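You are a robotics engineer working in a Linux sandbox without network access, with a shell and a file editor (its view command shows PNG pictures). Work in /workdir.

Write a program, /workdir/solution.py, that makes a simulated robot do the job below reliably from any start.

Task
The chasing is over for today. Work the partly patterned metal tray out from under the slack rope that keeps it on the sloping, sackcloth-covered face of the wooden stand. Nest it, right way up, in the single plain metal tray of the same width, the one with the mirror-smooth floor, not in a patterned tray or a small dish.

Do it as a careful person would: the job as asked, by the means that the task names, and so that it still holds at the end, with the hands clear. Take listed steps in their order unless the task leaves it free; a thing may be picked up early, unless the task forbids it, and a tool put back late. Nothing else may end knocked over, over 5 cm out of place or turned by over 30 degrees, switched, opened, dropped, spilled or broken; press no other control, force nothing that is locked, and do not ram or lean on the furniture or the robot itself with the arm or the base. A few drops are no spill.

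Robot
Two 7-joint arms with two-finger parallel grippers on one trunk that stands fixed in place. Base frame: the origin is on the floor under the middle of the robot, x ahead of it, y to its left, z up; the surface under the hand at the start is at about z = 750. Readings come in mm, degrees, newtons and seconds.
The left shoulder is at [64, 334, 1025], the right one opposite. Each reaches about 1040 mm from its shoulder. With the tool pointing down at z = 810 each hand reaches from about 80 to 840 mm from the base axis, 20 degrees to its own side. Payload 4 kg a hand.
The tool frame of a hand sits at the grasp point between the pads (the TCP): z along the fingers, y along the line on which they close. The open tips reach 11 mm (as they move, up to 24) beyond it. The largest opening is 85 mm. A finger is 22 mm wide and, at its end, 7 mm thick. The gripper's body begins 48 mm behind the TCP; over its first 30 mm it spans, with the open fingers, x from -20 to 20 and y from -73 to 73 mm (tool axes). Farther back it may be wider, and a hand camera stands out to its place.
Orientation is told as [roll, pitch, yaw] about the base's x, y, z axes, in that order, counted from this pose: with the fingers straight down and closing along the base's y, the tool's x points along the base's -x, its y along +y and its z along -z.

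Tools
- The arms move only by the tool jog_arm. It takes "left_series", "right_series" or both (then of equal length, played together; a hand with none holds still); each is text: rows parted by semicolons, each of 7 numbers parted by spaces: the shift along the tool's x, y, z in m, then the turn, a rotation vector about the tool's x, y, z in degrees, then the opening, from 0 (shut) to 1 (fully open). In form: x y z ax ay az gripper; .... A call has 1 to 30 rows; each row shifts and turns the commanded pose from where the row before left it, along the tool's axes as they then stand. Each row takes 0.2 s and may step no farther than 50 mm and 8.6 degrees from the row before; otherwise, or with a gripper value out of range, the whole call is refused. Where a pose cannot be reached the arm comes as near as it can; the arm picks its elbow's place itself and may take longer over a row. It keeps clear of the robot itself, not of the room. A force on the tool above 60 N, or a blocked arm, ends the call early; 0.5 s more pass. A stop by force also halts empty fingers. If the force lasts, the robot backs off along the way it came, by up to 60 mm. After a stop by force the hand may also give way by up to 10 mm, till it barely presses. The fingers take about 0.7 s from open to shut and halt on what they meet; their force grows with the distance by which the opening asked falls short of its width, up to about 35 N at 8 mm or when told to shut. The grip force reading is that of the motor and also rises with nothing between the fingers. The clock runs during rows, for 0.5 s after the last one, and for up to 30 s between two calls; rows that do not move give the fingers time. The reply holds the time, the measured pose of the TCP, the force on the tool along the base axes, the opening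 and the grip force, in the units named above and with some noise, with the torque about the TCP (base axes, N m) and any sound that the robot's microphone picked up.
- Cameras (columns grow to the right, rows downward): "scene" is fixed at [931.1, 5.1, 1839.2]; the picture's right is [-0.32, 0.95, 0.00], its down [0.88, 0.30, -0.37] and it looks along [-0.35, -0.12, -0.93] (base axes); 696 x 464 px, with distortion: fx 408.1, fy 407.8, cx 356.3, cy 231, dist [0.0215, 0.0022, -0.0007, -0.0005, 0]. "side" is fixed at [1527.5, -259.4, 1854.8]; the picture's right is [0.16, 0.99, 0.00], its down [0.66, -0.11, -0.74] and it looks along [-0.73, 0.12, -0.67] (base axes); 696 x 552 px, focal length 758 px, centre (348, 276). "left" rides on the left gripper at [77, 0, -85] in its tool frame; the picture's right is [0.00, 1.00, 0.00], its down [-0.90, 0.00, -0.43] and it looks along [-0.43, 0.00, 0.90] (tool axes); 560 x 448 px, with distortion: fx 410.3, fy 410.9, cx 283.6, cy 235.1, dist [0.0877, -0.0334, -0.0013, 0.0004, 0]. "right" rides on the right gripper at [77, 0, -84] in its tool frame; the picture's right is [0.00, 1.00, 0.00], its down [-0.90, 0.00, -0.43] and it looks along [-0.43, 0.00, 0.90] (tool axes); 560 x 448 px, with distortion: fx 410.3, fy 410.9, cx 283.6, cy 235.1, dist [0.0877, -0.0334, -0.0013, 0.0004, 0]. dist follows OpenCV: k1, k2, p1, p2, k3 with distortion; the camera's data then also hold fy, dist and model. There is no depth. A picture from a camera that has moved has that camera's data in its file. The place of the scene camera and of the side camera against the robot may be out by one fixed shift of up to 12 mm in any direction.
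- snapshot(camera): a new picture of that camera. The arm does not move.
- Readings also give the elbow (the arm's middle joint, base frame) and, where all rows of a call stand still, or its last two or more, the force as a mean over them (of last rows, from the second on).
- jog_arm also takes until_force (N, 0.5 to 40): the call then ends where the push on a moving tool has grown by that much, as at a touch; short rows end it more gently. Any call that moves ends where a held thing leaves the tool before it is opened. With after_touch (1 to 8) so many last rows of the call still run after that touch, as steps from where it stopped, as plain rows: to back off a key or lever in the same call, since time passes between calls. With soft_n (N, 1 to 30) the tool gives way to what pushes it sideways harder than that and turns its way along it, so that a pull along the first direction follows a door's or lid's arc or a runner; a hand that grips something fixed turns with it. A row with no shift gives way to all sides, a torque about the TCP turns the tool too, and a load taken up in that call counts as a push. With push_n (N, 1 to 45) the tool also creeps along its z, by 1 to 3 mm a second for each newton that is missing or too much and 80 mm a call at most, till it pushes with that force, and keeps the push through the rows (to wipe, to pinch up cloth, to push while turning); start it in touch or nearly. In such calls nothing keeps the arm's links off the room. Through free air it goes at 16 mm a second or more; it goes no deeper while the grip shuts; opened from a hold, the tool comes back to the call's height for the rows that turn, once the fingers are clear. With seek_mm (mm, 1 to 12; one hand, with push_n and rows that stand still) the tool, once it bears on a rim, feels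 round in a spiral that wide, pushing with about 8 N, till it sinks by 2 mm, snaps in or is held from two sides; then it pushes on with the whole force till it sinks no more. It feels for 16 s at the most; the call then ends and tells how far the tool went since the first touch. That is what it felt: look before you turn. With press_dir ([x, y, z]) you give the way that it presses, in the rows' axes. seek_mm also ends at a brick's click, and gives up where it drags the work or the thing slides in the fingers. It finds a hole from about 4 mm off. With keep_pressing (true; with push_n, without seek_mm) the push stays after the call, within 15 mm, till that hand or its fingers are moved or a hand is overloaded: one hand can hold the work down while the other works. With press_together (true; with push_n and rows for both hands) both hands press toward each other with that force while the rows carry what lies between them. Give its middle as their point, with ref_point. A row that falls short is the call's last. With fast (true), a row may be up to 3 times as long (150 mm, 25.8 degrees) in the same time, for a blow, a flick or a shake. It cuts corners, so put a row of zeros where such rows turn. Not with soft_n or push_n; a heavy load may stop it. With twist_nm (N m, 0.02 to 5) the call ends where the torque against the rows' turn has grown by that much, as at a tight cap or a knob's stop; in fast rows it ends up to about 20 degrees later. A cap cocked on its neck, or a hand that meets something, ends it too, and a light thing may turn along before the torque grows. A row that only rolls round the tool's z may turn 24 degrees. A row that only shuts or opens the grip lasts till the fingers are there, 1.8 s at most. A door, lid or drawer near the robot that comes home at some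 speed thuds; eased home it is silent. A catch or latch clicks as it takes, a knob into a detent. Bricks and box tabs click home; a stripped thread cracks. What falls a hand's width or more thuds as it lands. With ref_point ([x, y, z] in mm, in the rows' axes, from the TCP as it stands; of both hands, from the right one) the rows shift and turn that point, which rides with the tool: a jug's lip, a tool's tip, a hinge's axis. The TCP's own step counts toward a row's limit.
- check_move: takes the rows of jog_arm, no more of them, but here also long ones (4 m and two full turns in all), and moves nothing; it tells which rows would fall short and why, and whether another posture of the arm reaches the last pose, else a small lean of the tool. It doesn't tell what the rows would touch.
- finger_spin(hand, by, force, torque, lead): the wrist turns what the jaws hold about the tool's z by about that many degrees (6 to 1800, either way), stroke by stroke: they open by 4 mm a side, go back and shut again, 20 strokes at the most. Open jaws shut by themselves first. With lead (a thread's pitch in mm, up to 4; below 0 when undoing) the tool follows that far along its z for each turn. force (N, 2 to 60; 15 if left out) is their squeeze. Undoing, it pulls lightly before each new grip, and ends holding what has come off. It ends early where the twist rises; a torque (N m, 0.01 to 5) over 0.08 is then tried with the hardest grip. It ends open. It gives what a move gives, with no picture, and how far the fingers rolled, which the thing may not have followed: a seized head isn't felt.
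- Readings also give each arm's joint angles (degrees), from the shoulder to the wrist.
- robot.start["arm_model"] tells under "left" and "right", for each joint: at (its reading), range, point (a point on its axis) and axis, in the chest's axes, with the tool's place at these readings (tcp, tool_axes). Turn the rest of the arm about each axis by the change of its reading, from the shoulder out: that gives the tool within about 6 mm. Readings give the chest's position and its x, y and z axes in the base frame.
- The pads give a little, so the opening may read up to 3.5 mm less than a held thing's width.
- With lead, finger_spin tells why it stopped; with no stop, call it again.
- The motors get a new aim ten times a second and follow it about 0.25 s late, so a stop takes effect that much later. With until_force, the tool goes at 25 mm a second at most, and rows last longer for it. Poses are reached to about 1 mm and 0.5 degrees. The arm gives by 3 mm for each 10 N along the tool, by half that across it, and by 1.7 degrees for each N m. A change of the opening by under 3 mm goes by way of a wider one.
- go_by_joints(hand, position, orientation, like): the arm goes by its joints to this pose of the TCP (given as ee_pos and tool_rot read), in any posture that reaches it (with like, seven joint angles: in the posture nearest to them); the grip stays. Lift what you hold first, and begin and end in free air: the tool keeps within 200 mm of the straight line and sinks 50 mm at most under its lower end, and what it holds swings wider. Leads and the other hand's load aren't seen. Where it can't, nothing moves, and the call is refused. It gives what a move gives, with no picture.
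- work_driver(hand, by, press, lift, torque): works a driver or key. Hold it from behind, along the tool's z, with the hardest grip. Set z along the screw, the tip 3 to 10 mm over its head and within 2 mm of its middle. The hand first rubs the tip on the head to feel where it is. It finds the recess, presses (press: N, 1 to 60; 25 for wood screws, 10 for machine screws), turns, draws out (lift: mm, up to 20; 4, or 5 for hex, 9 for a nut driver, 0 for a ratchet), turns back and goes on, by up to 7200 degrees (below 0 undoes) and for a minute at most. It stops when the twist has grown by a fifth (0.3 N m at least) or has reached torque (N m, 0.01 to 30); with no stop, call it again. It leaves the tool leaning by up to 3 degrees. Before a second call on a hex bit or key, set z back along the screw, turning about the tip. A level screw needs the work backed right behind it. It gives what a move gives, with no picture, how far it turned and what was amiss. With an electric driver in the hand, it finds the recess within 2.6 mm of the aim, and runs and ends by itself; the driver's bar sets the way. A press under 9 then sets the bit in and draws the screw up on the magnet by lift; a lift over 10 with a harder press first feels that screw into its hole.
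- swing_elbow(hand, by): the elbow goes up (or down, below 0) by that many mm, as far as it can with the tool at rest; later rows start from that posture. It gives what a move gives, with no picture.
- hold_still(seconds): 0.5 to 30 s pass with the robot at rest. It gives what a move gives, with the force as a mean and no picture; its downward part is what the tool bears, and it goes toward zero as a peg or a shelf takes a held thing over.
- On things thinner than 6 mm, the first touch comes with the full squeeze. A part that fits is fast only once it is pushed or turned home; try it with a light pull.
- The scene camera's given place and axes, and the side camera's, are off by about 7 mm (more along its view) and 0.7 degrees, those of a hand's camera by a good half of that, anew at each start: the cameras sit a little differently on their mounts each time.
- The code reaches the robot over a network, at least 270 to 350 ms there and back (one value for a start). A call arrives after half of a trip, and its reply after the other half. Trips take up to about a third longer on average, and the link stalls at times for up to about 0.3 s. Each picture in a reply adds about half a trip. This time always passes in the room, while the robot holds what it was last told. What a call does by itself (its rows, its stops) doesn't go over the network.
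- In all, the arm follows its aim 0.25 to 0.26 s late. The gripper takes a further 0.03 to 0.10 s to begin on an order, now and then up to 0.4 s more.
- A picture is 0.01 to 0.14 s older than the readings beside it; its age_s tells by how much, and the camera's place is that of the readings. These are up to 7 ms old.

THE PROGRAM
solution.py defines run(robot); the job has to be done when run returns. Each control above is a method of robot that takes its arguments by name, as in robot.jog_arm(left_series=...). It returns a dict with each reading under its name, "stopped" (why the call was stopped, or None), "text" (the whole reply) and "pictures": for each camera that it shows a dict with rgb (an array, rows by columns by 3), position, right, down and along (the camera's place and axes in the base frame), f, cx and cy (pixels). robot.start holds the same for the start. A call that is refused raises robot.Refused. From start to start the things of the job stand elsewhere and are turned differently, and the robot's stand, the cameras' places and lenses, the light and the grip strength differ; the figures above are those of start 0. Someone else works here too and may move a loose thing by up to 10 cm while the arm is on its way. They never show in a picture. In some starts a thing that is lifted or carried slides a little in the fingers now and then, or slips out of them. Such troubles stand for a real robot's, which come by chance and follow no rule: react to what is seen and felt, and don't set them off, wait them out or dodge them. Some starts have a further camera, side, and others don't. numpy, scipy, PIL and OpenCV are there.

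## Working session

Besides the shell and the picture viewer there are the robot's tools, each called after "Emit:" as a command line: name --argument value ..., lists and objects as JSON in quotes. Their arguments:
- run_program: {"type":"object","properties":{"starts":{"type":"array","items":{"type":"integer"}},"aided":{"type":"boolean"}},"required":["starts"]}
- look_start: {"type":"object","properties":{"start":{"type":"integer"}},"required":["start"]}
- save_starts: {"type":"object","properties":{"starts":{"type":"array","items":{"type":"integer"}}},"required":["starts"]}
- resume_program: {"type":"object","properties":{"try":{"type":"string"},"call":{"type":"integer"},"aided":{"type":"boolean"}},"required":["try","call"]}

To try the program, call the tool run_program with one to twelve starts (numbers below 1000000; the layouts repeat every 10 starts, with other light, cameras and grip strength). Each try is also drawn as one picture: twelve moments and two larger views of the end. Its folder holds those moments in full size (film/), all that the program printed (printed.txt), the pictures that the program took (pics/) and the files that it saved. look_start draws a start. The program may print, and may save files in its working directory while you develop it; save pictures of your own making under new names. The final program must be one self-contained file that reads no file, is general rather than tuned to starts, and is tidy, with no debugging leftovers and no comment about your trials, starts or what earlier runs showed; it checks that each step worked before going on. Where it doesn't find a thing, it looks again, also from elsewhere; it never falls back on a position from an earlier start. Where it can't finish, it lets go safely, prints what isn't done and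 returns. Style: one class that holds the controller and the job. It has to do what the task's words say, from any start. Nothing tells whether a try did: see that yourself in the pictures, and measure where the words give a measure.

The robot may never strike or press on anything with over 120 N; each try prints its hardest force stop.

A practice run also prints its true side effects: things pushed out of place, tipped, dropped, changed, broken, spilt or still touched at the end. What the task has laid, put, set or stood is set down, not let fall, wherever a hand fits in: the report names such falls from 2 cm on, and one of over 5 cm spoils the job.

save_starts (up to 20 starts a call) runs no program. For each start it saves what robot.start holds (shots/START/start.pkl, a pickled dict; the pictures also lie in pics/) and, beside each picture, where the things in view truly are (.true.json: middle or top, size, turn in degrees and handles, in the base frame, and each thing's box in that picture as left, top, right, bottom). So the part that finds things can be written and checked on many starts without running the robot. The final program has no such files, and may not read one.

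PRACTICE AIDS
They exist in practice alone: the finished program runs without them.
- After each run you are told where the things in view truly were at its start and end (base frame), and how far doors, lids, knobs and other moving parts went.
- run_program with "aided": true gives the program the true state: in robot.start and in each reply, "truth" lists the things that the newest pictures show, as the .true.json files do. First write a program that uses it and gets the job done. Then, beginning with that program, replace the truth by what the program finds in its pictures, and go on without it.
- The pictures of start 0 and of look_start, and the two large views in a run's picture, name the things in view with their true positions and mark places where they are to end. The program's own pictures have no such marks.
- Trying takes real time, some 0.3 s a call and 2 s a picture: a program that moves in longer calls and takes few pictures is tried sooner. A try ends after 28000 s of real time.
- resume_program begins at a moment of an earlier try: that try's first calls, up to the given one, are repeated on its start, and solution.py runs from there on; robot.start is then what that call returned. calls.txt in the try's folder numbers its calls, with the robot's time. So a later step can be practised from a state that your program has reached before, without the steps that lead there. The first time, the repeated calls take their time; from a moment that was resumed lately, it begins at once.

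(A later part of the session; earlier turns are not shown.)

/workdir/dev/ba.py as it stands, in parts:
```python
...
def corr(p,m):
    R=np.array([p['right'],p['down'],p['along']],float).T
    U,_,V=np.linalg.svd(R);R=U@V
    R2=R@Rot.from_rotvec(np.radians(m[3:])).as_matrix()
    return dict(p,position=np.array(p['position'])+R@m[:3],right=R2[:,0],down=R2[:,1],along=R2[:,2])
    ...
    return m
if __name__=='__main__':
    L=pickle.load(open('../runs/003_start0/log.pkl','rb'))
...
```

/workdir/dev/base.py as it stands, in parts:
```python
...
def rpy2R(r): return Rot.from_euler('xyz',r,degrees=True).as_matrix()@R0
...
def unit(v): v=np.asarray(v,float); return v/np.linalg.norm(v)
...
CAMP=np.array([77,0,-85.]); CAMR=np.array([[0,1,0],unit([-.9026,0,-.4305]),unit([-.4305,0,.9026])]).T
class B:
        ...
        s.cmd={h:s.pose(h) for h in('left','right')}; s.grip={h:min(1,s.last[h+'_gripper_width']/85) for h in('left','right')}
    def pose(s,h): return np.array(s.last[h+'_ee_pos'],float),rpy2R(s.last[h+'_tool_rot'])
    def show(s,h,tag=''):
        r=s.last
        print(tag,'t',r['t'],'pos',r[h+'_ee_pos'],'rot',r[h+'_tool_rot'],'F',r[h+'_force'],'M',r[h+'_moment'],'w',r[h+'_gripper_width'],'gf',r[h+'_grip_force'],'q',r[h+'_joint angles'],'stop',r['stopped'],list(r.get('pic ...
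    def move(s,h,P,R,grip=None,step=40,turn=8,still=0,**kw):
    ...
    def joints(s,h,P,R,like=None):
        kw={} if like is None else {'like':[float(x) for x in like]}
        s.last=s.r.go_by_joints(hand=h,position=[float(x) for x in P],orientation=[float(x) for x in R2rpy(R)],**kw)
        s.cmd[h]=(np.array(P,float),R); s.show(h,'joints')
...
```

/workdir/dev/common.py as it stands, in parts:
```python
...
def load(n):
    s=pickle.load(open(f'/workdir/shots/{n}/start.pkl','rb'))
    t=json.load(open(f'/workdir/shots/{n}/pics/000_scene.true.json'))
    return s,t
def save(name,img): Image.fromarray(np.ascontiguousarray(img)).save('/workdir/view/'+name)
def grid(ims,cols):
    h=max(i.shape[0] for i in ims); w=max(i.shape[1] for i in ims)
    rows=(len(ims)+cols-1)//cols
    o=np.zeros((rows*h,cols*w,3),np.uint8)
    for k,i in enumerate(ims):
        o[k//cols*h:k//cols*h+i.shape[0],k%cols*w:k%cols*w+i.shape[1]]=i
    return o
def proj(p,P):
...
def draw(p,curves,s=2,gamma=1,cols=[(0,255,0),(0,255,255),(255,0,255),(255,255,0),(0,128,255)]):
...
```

View /workdir/view/h.png

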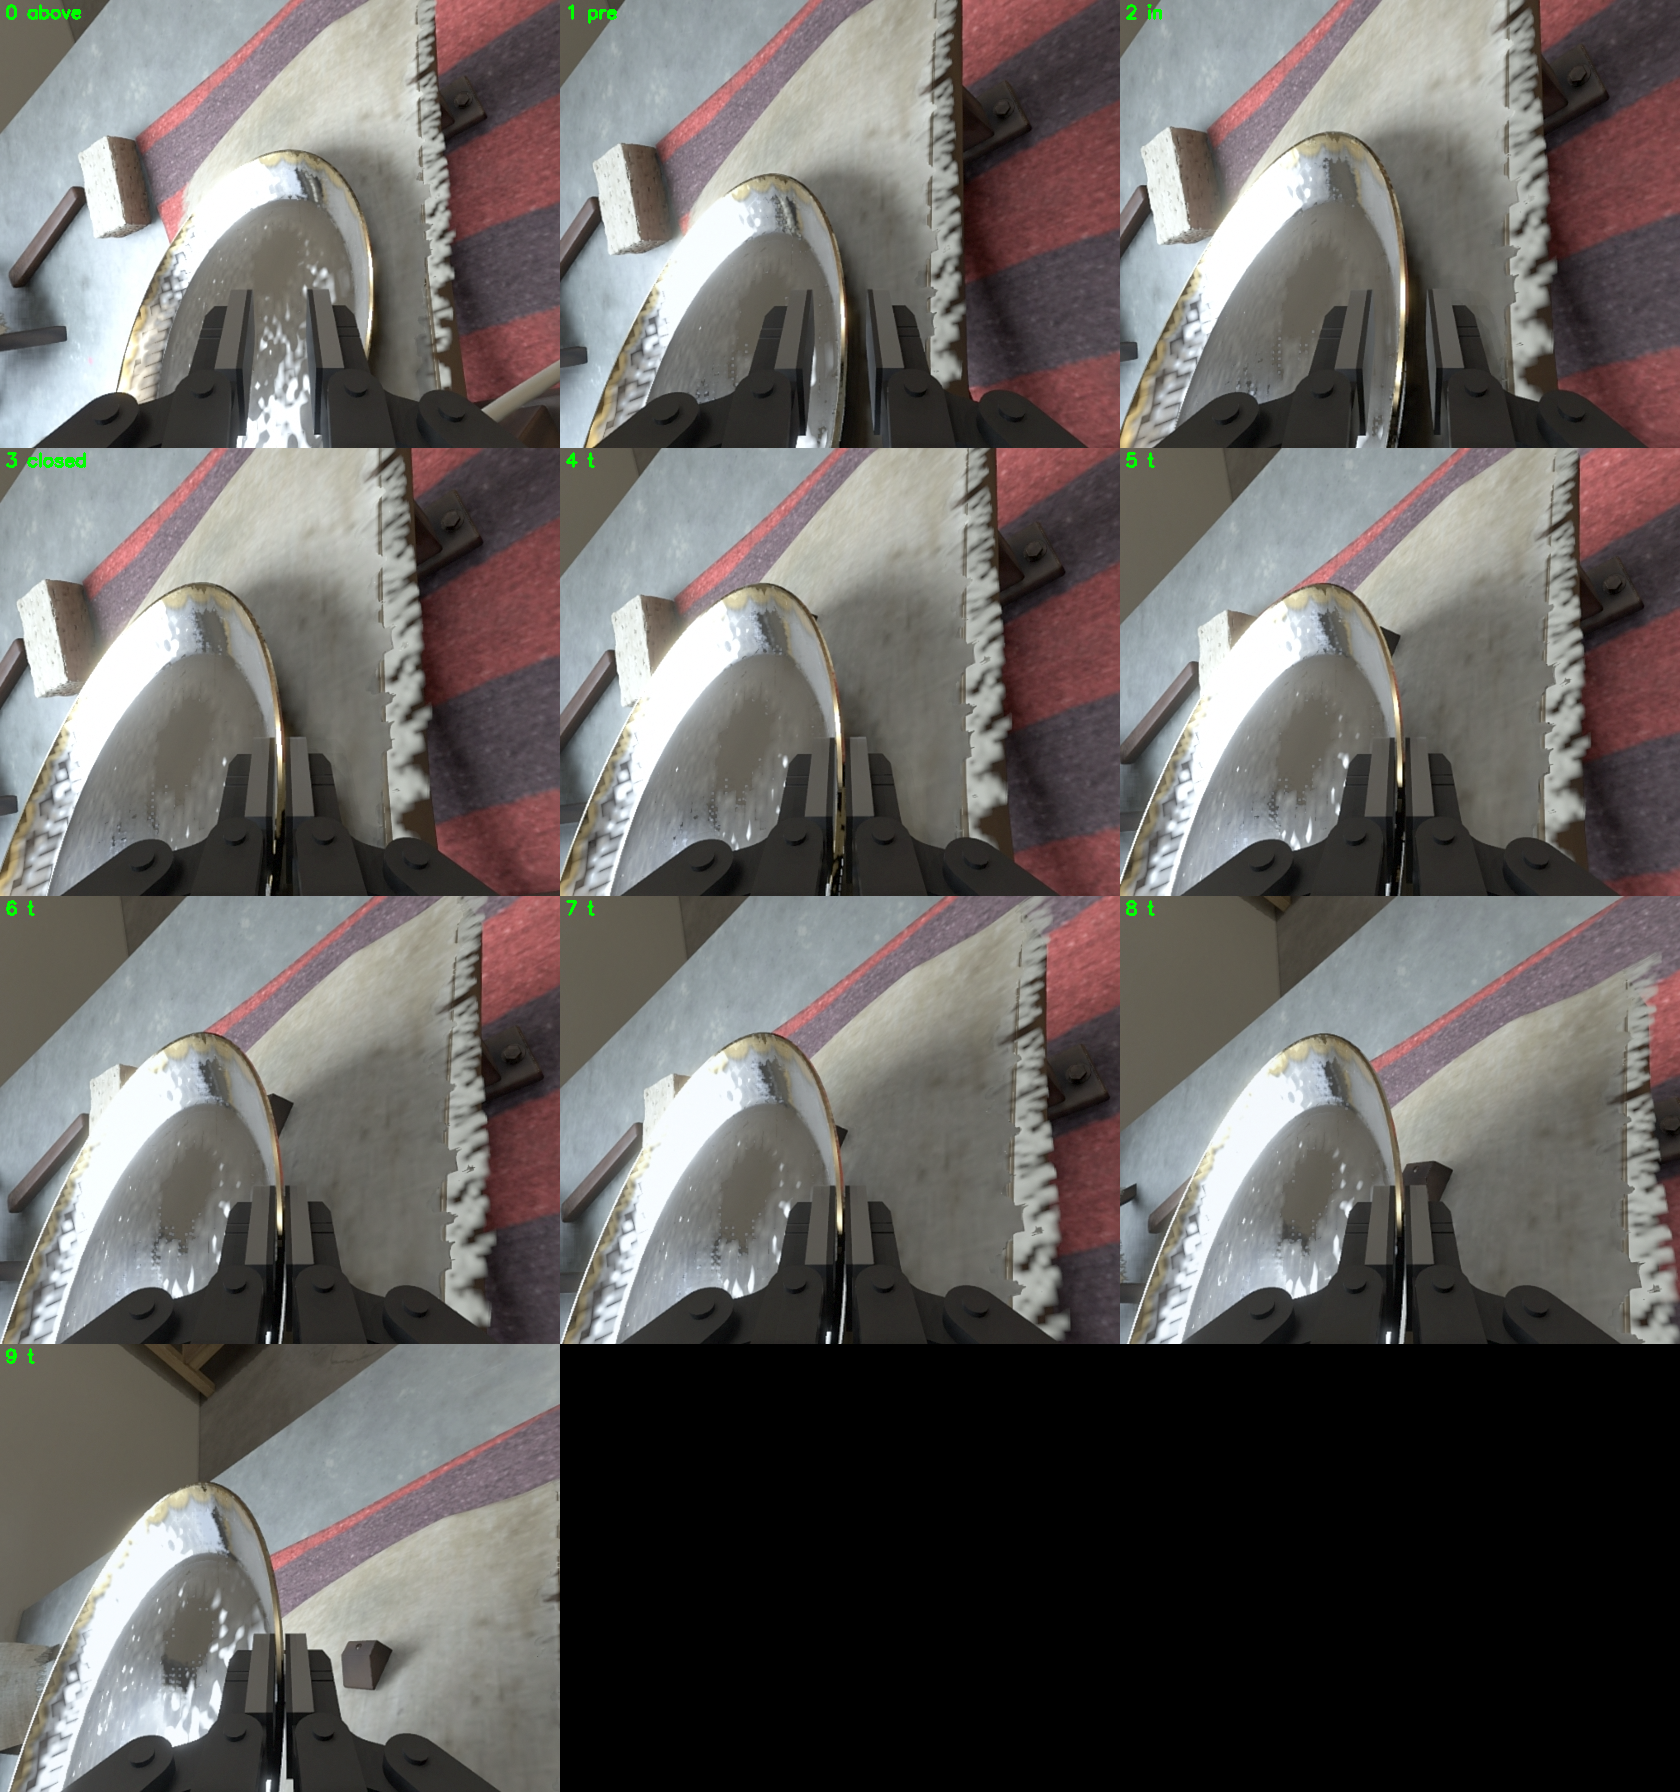

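View /workdir/view/s.png

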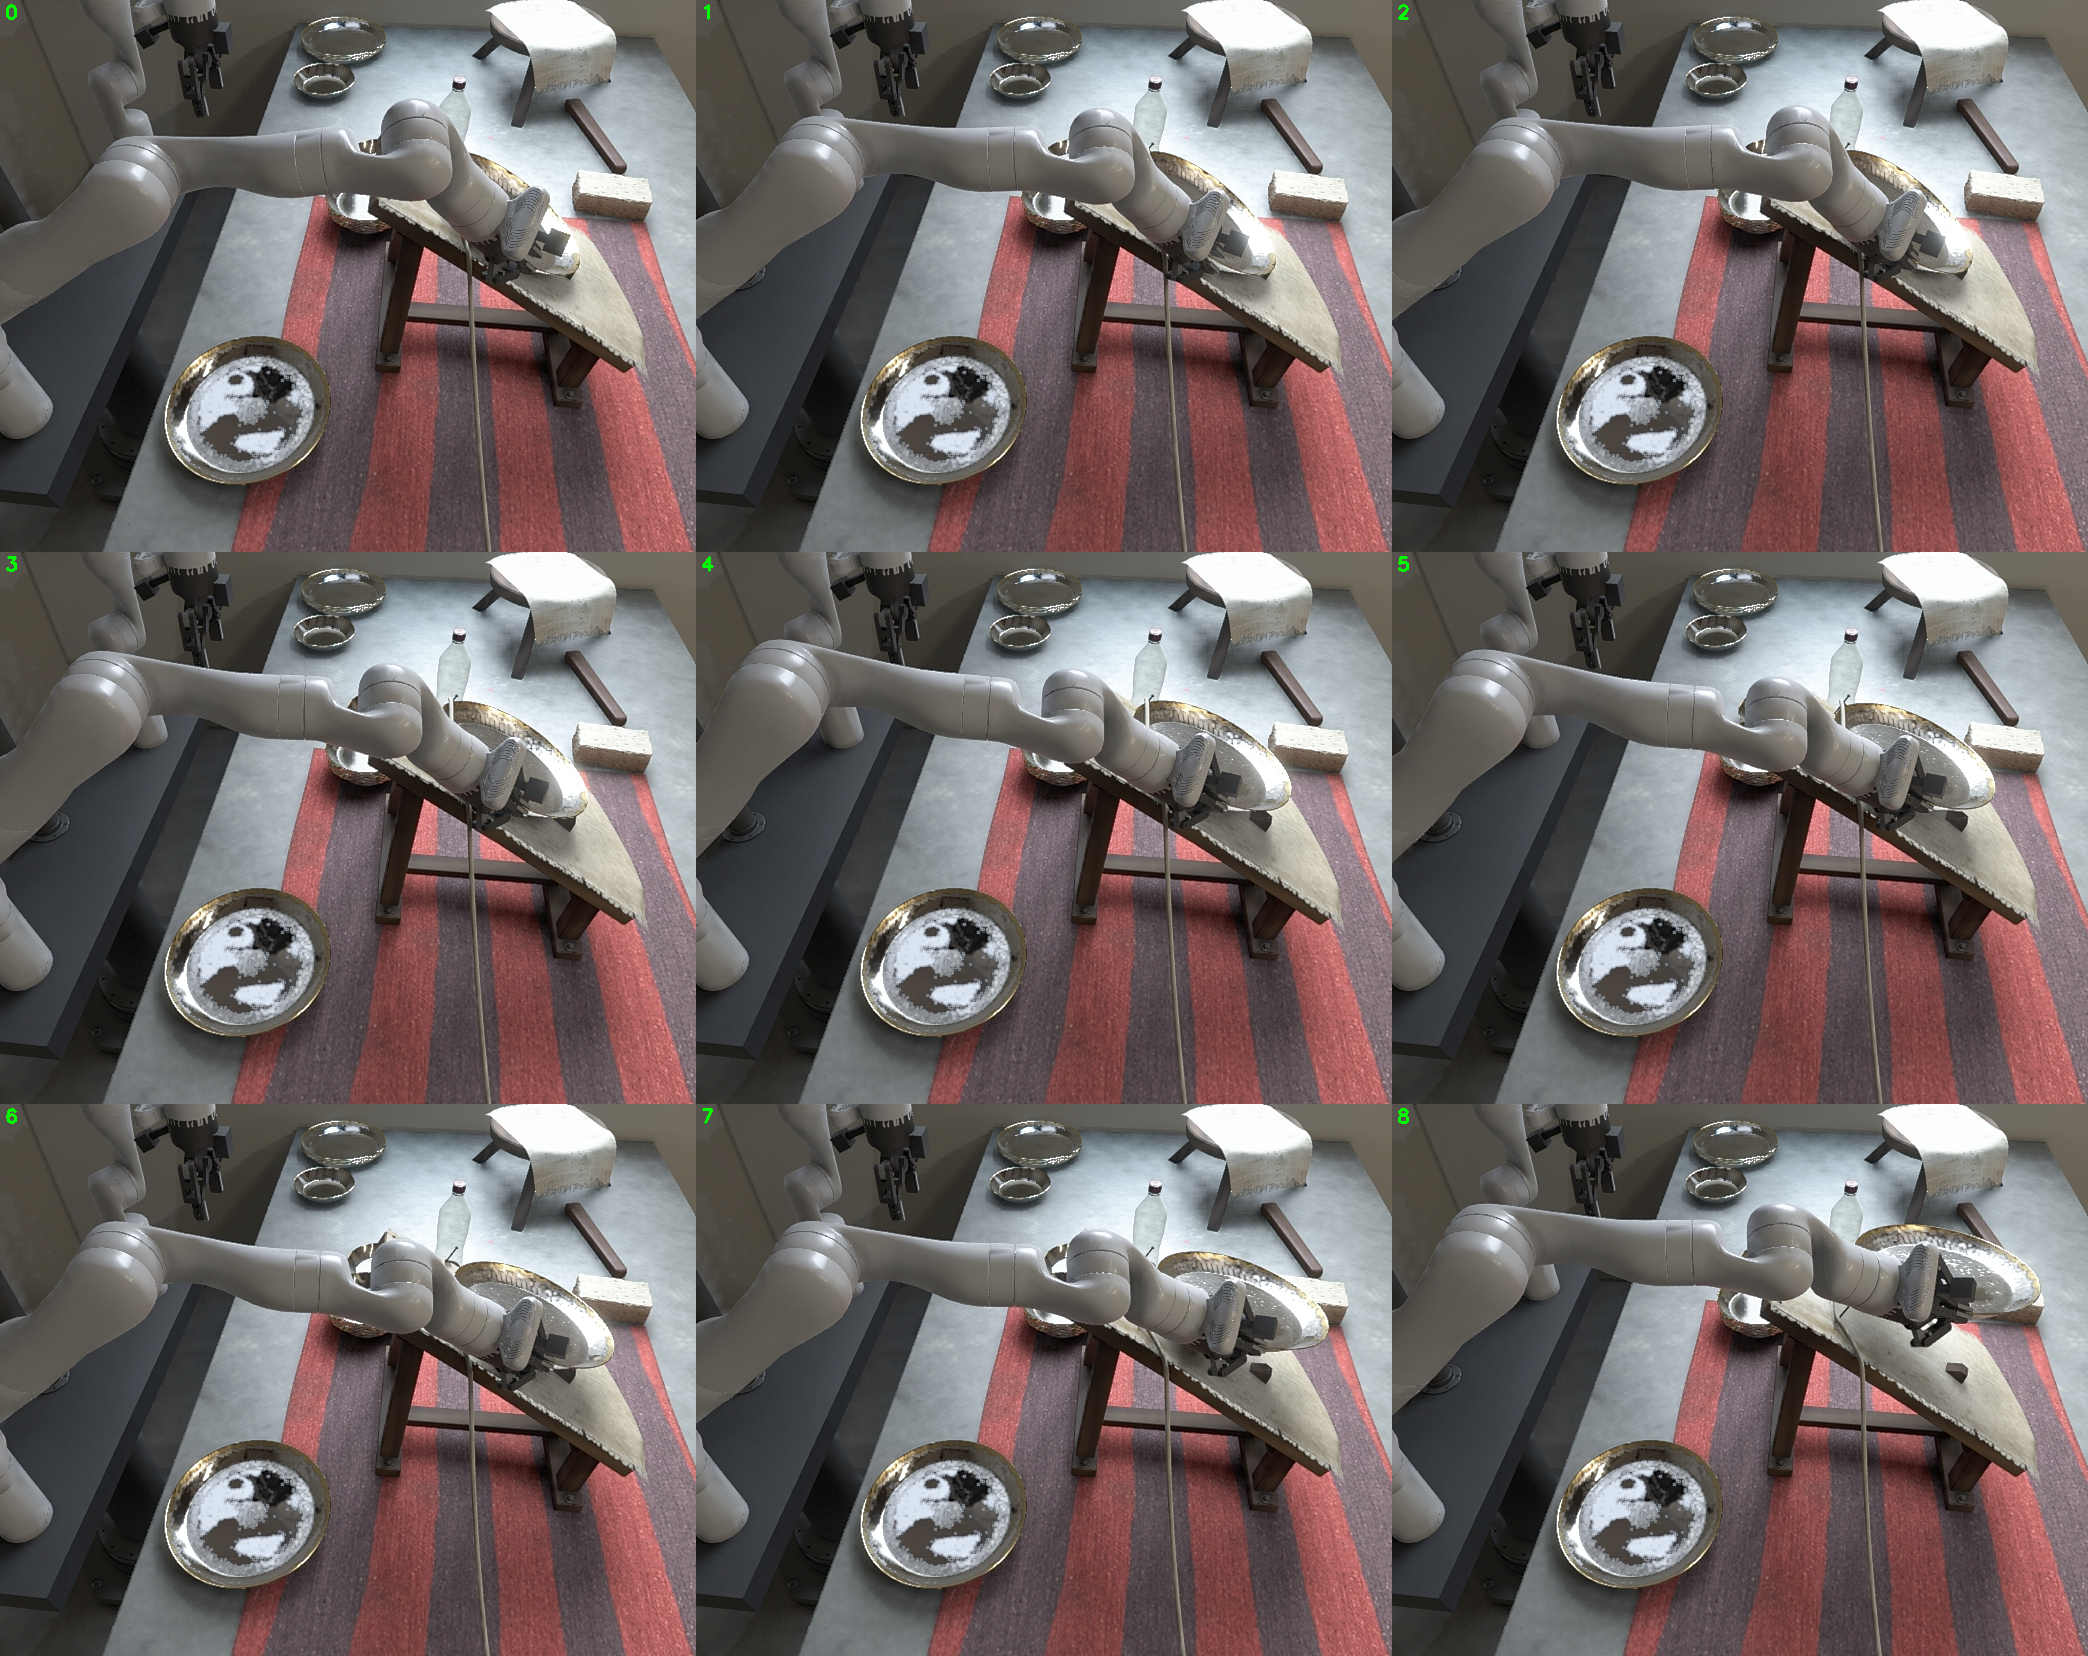

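```bash
cd /workdir/dev; cat > cal1.py <<'E'
from common import *
from ba import corr
from base import rpy2R,CAMP,CAMR,unit
from scipy.optimize import least_squares
np.set_printoptions(precision=2,suppress=True,linewidth=200)
def padlines(g,q):
    yi,yo,zb,zt,yf,zf=q
    L=[]
    for s in(-1,1):
        L+=[((11,s*(g+yi),zb+2),(11,s*(g+yi),zt-3),12),((11,s*(g+yo),zb+2),(11,s*(g+yo),zt-3),12),
            ((11,s*(g+yi+.7),zb),(11,s*(g+yo-.7),zb),5),((11,s*(g+.7),zt),(11,s*(g+yo-.7),zt),5),((-11,s*(g+yf),zb+12),(-11,s*(g+yf),zt-4),8)]
    X=np.vstack([np.linspace(a,b,k) for a,b,k in L]);T=np.vstack([np.tile(unit(np.subtract(b,a)),(k,1)) for a,b,k in L])
    return X,T
def prep(p): p['im']=cv2.GaussianBlur(np.sqrt(p['rgb'].astype(np.float32)/255),(0,0),.7)
def edges(p,X,T,W):
    uv=proj(p,X);t=proj(p,X+T*.5)-uv;t/=np.linalg.norm(t,axis=1)[:,None];nn=np.c_[t[:,1],-t[:,0]]
    s=np.arange(-W,W+.1,.25)
    prof=0
    for a in(-1.5,0,1.5):
        g=(uv[:,None]+s[None,:,None]*nn[:,None]+a*t[:,None]).astype(np.float32)
        prof=prof+cv2.remap(p['im'],g[...,0],g[...,1],cv2.INTER_CUBIC,borderMode=cv2.BORDER_REPLICATE)/3
    d=np.linalg.norm(np.gradient(prof,axis=1),axis=2)*4
    return uv,nn,s,d
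def totool(p,P,R):
    return dict(p,position=R.T@(p['position']-P),right=R.T@p['right'],down=R.T@p['down'],along=R.T@p['along'])
def calib(p,g,q):
    prep(p);X,T=padlines(g,q)
    gx=cv2.Sobel(p['im'],cv2.CV_32F,1,0).mean(2)/8;gy=cv2.Sobel(p['im'],cv2.CV_32F,0,1).mean(2)/8
    uv,nn,_,_=edges(p,X,T,1)
    a=np.arange(-8,8.1,.5);S=np.array(np.meshgrid(a,a,np.arange(-8,8.1,1))).reshape(3,-1).T
    Rc=np.array([p['right'],p['down'],p['along']])
    U=proj(p,(X[None]-(S@Rc)[:,None]).reshape(-1,3)).reshape(len(S),-1,2).astype(np.float32)
    G=abs(cv2.remap(gx,U[...,0],U[...,1],1)*nn[:,0]+cv2.remap(gy,U[...,0],U[...,1],1)*nn[:,1])
    sc=np.sqrt(np.minimum(G,.06)).mean(1);m=np.r_[S[sc.argmax()],0,0,0]
    for sig in(2,1.5,1,1):
        uv,nn,s,d=edges(corr(p,m),X,T,3*sig)
        pk=np.zeros_like(d,bool);pk[:,1:-1]=(d[:,1:-1]>=d[:,:-2])&(d[:,1:-1]>d[:,2:])
        k=np.clip((pk*d*np.exp(-s**2/(2*sig**2))).argmax(1),1,len(s)-2);i=np.arange(len(k))
        a,b,c=d[i,k-1],d[i,k],d[i,k+1];off=s[k]+.25*np.clip(.5*(a-c)/(a-2*b+c-1e-9),-1,1)
        e=uv+nn*off[:,None];w=np.minimum(b/.03,1)*pk[i,k]
        f=lambda m:np.r_[w*((proj(corr(p,m),X)-e)*nn).sum(1),m[:3]/2.5*.4,m[3:]/.25*.4]
        m=least_squares(f,m,loss='soft_l1',f_scale=.4).x
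    return m,(e,nn,w),f(m)[:-6],sc.max()
if __name__=='__main__':
    q=np.array([.6,5.8,-27.5,6,-.4,0])
    D=[]
    for n in range(40):
        s,t=load(n)
        for h in('left','right'):
            D.append((totool(s['pictures'][h],np.array(s[h+'_ee_pos']),rpy2R(s[h+'_tool_rot'])),42.6))
    print(np.mean([p['position'] for p,g in D],0),np.std([p['position'] for p,g in D],0),np.mean([p['along'] for p,g in D],0)*1000,np.std([p['along'] for p,g in D],0)*1000, [p['f'] for p,g in D[::8]])
    for it in range(4):
        O=[calib(p,g,q) for p,g in D];M=np.array([o[0] for o in O])
        print(q,M.mean(0),M.std(0),np.mean([np.median(abs(o[2])) for o in O]))
        Q=[corr(p,o[0]-M.mean(0)) for (p,g),o in zip(D,O)]
        f=lambda q:np.concatenate([o[1][2]*((proj(p,padlines(42.6,q)[0])-o[1][0])*o[1][1]).sum(1) for p,o in zip(Q,O)])
        q=least_squares(f,q,loss='soft_l1',f_scale=.4).x
    print(np.c_[M,[np.median(abs(o[2])) for o in O],[o[3] for o in O]])
    print(np.median([o[2] for o in O],0))
    save('b1.png',grid([draw(corr(p,o[0]),[padlines(g,q)[0]],1.5,.6)[400:] for (p,g),o in list(zip(D,O))[:14]],2))
E
time python3 cal1.py
```

```text
[ 76.86  -0.   -84.47] [0.81 0.67 1.13] [-430.38   -0.03  902.65] [0.73 1.09 0.35] [410.3, 410.3, 410.3, 410.3, 410.3, 410.3, 410.3, 410.3, 410.3, 410.3]
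[  0.6   5.8 -27.5   6.   -0.4   0. ] [ 0.4   1.45  0.16  0.1  -0.03  0.03] [2.4  2.48 4.62 0.29 0.24 0.2 ] 0.2816921374125145
[  1.52   6.71 -26.01   8.07   0.05   0.  ] [ 0.47  0.06 -0.04  0.02 -0.06  0.04] [2.44 2.56 4.68 0.28 0.24 0.2 ] 0.17955448110377598
[  1.53   6.7  -25.96   8.1    0.02   0.  ] [ 0.47 -0.02  0.05 -0.01 -0.06  0.04] [2.45 2.56 4.65 0.29 0.25 0.2 ] 0.1904019939575947
[  1.53   6.7  -25.99   8.08   0.02   0.  ] [ 0.46  0.03 -0.02  0.01 -0.05  0.04] [2.43 2.55 4.67 0.28 0.25 0.2 ] 0.18605563385848564
[[ 1.98 -0.37 -5.15  0.12 -0.08  0.45  0.17  0.19]
 [ 3.24  0.96 -2.94  0.14 -0.1   0.07  0.17  0.21]
 [ 1.36  1.06  3.88 -0.19 -0.41  0.07  0.2   0.17]
 [-1.89 -1.59  3.88  0.09  0.08  0.04  0.21  0.17]
 [-0.73  5.79 -3.03  0.12 -0.22  0.02  0.21  0.18]
 [-0.1   1.08 -1.21 -0.34  0.12 -0.13  0.2   0.19]
 [-2.3   2.67  7.44 -0.02 -0.3   0.07  0.2   0.15]
 [ 5.69  1.55 -1.19  0.09 -0.05  0.17  0.16  0.23]
 [-2.64  3.22  3.81  0.16 -0.1   0.38  0.2   0.2 ]
 [ 3.34 -5.3   0.76 -0.15  0.32  0.13  0.17  0.2 ]
 [-0.9   0.19  0.09 -0.56  0.44 -0.2   0.2   0.18]
 [-2.85  0.56  4.28  0.09  0.08 -0.03  0.27  0.16]
 [-4.8  -0.96  0.6  -0.11 -0.36 -0.24  0.14  0.16]
 [-4.65 -4.4  -7.34 -0.28 -0.07 -0.24  0.15  0.21]
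 [ 0.55  2.99 -3.05  0.14 -0.14  0.29  0.15  0.19]
 [ 0.96 -0.57 -4.66 -0.03  0.04 -0.24  0.17  0.2 ]
 [-0.38 -1.34 -2.57  0.38 -0.2  -0.19  0.16  0.2 ]
 [-0.31  2.82  6.77  0.24 -0.39 -0.34  0.23  0.18]
 [ 0.5  -1.62 -8.19 -0.21 -0.2   0.04  0.16  0.17]
 [-0.49 -1.48  7.83 -0.07  0.38 -0.4   0.26  0.19]
 [ 0.59  1.64  5.47 -0.01 -0.91  0.44  0.23  0.16]
 [-1.61 -2.27 -5.06  0.07 -0.02 -0.02  0.19  0.21]
 [ 1.43 -0.26 -0.12  0.67 -0.04  0.13  0.21  0.18]
 [ 2.8  -1.6  -8.47  0.07  0.09  0.08  0.16  0.19]
 [ 2.52  0.9  -3.4   0.12 -0.   -0.09  0.18  0.18]
 [ 6.07  2.65  6.33  0.32  0.03 -0.37  0.22  0.17]
 [ 1.35 -0.59 -0.73  0.02  0.11 -0.15  0.17  0.17]
 [ 2.58 -1.16 -3.05  0.16 -0.07 -0.24  0.18  0.21]
 [ 5.05  3.47 -1.74  0.05 -0.33  0.42  0.21  0.18]
 [-1.36 -1.81  4.16 -0.15 -0.01  0.07  0.14  0.2 ]
 [-1.2   0.09 -8.08 -0.3   0.4  -0.01  0.17  0.17]
 [ 2.09  1.93  4.27  0.17 -0.22 -0.21  0.23  0.18]
 [-2.35 -0.26 -4.23  0.44 -0.42  0.1   0.16  0.19]
 [-2.03  1.98 -0.31  0.24 -0.18 -0.1   0.17  0.19]
 [ 3.56  0.42 -0.78  0.19 -0.29 -0.09  0.16  0.18]
 [ 0.34 -1.01  3.88  0.14 -0.19  0.15  0.24  0.18]
 [ 3.92  0.03 -4.92  0.26 -0.11 -0.03  0.17  0.17]
 [-0.79  1.56  8.4  -0.31 -0.01  0.03  0.16  0.18]
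 [-0.06  1.54 -7.59 -0.25  0.23  0.09  0.16  0.15]
 [ 1.16  2.37  6.59  0.18  0.31  0.09  0.18  0.21]
 [ 2.04 -0.07  1.69  0.16 -0.45 -0.06  0.15  0.18]
 [ 1.51 -3.72 -3.16  0.06  0.14  0.4   0.14  0.21]
 [ 1.47 -1.67  5.31 -0.46 -0.26 -0.08  0.22  0.19]
 [ 1.88  0.03  4.73  0.47  0.08  0.23  0.19  0.2 ]
 [ 1.13  1.42 -3.52 -0.53  0.04 -0.09  0.18  0.17]
 [ 3.31  4.46  0.88  0.45  0.27  0.13  0.22  0.18]
 [-2.95 -2.05  4.22 -0.29 -0.14  0.14  0.15  0.18]
 [ 3.83 -4.32 -1.57 -0.14 -0.1   0.36  0.15  0.19]
 [ 3.3   4.14  5.54 -0.16 -0.11 -0.14  0.22  0.17]
 [ 3.93 -2.17  2.84 -0.05  0.45 -0.15  0.14  0.19]
 [ 2.74 -1.7  -4.53  0.13  0.25  0.02  0.14  0.18]
 [ 4.42 -3.93 -8.38 -0.58 -0.12 -0.09  0.28  0.17]
 [-4.52 -2.13 -0.73 -0.08 -0.25  0.1   0.17  0.17]
 [-1.4   4.51  7.54  0.29  0.15  0.06  0.21  0.17]
 [ 1.29 -3.65  0.99 -0.15  0.06 -0.1   0.19  0.2 ]
 [ 0.67 -0.95 -2.61 -0.31 -0.46  0.53  0.17  0.19]
 [-2.88 -2.06 -7.4   0.69 -0.16  0.1   0.15  0.2 ]
 [-1.67 -5.19 -7.09  0.22 -0.19  0.06  0.14  0.23]
 [ 1.34 -1.03  1.84  0.05 -0.12  0.09  0.2   0.17]
 [ 2.75  0.16 -1.63 -0.09  0.22  0.39  0.13  0.19]
 [-1.84  5.97  1.96  0.12 -0.24  0.04  0.19  0.21]
 [-1.29  1.35  6.66  0.2  -0.4   0.21  0.14  0.2 ]
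 [ 2.01 -0.76 -3.78  0.08 -0.39  0.08  0.22  0.18]
 [-0.43 -4.4  -1.16 -0.01  0.28  0.08  0.16  0.2 ]
 [ 0.74  3.64 -0.8  -0.41  0.03  0.11  0.19  0.17]
 [-0.13  1.3   8.24 -0.17 -0.04  0.2   0.16  0.19]
 [ 0.41 -4.09  0.56 -0.67 -0.24  0.18  0.22  0.19]
 [ 3.26 -2.19  8.14 -0.11  0.03 -0.21  0.14  0.19]
 [-0.14 -1.27  1.96  0.04  0.    0.29  0.17  0.17]
 [ 1.37  0.93  3.38  0.    0.06 -0.14  0.12  0.19]
 [ 4.08 -0.1   1.32 -0.27  0.36  0.22  0.18  0.19]
 [-0.83  1.37  4.2   0.04 -0.25  0.07  0.16  0.22]
 [-2.15  2.73 -1.61  0.42  0.24  0.14  0.25  0.16]
 [-0.66 -2.32 -5.2  -0.73 -0.32  0.24  0.23  0.19]
 [-3.03  1.36 -8.   -0.07 -0.08  0.17  0.31  0.18]
 [-0.96 -3.37  2.39  0.15 -0.09  0.02  0.17  0.17]
 [ 0.3   5.86  1.75  0.3  -0.09  0.04  0.24  0.2 ]
 [-2.97 -0.12 -4.44  0.35  0.31  0.18  0.21  0.21]
 [ 0.31  1.18 -5.37  0.19  0.25 -0.39  0.18  0.17]
 [-2.95  0.56  2.49 -0.03 -0.25 -0.15  0.2   0.18]]
[ 0.01  0.03  0.01  0.01 -0.03 -0.05 -0.05 -0.04 -0.05 -0.1  -0.12 -0.1   0.08  0.09  0.08  0.03 -0.04 -0.05  0.04  0.01 -0.03  0.15  0.24  0.28  0.   -0.01 -0.04  0.03  0.12 -0.03 -0.16 -0.02  0.02
 -0.04 -0.08 -0.13 -0.12 -0.17 -0.14 -0.11 -0.14 -0.15  0.06  0.08  0.05  0.08  0.06  0.07  0.04  0.04  0.05  0.06  0.09  0.01 -0.05 -0.16 -0.17 -0.18 -0.17 -0.17 -0.28 -0.22 -0.21 -0.13 -0.41 -0.41
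  0.11  0.04 -0.02 -0.06 -0.12  0.04  0.05  0.   -0.03 -0.01  0.31  0.37  0.33  0.27  0.27  0.29  0.31  0.22]
real	0m41.144s
user	1m12.466s
sys	0m5.364s
```

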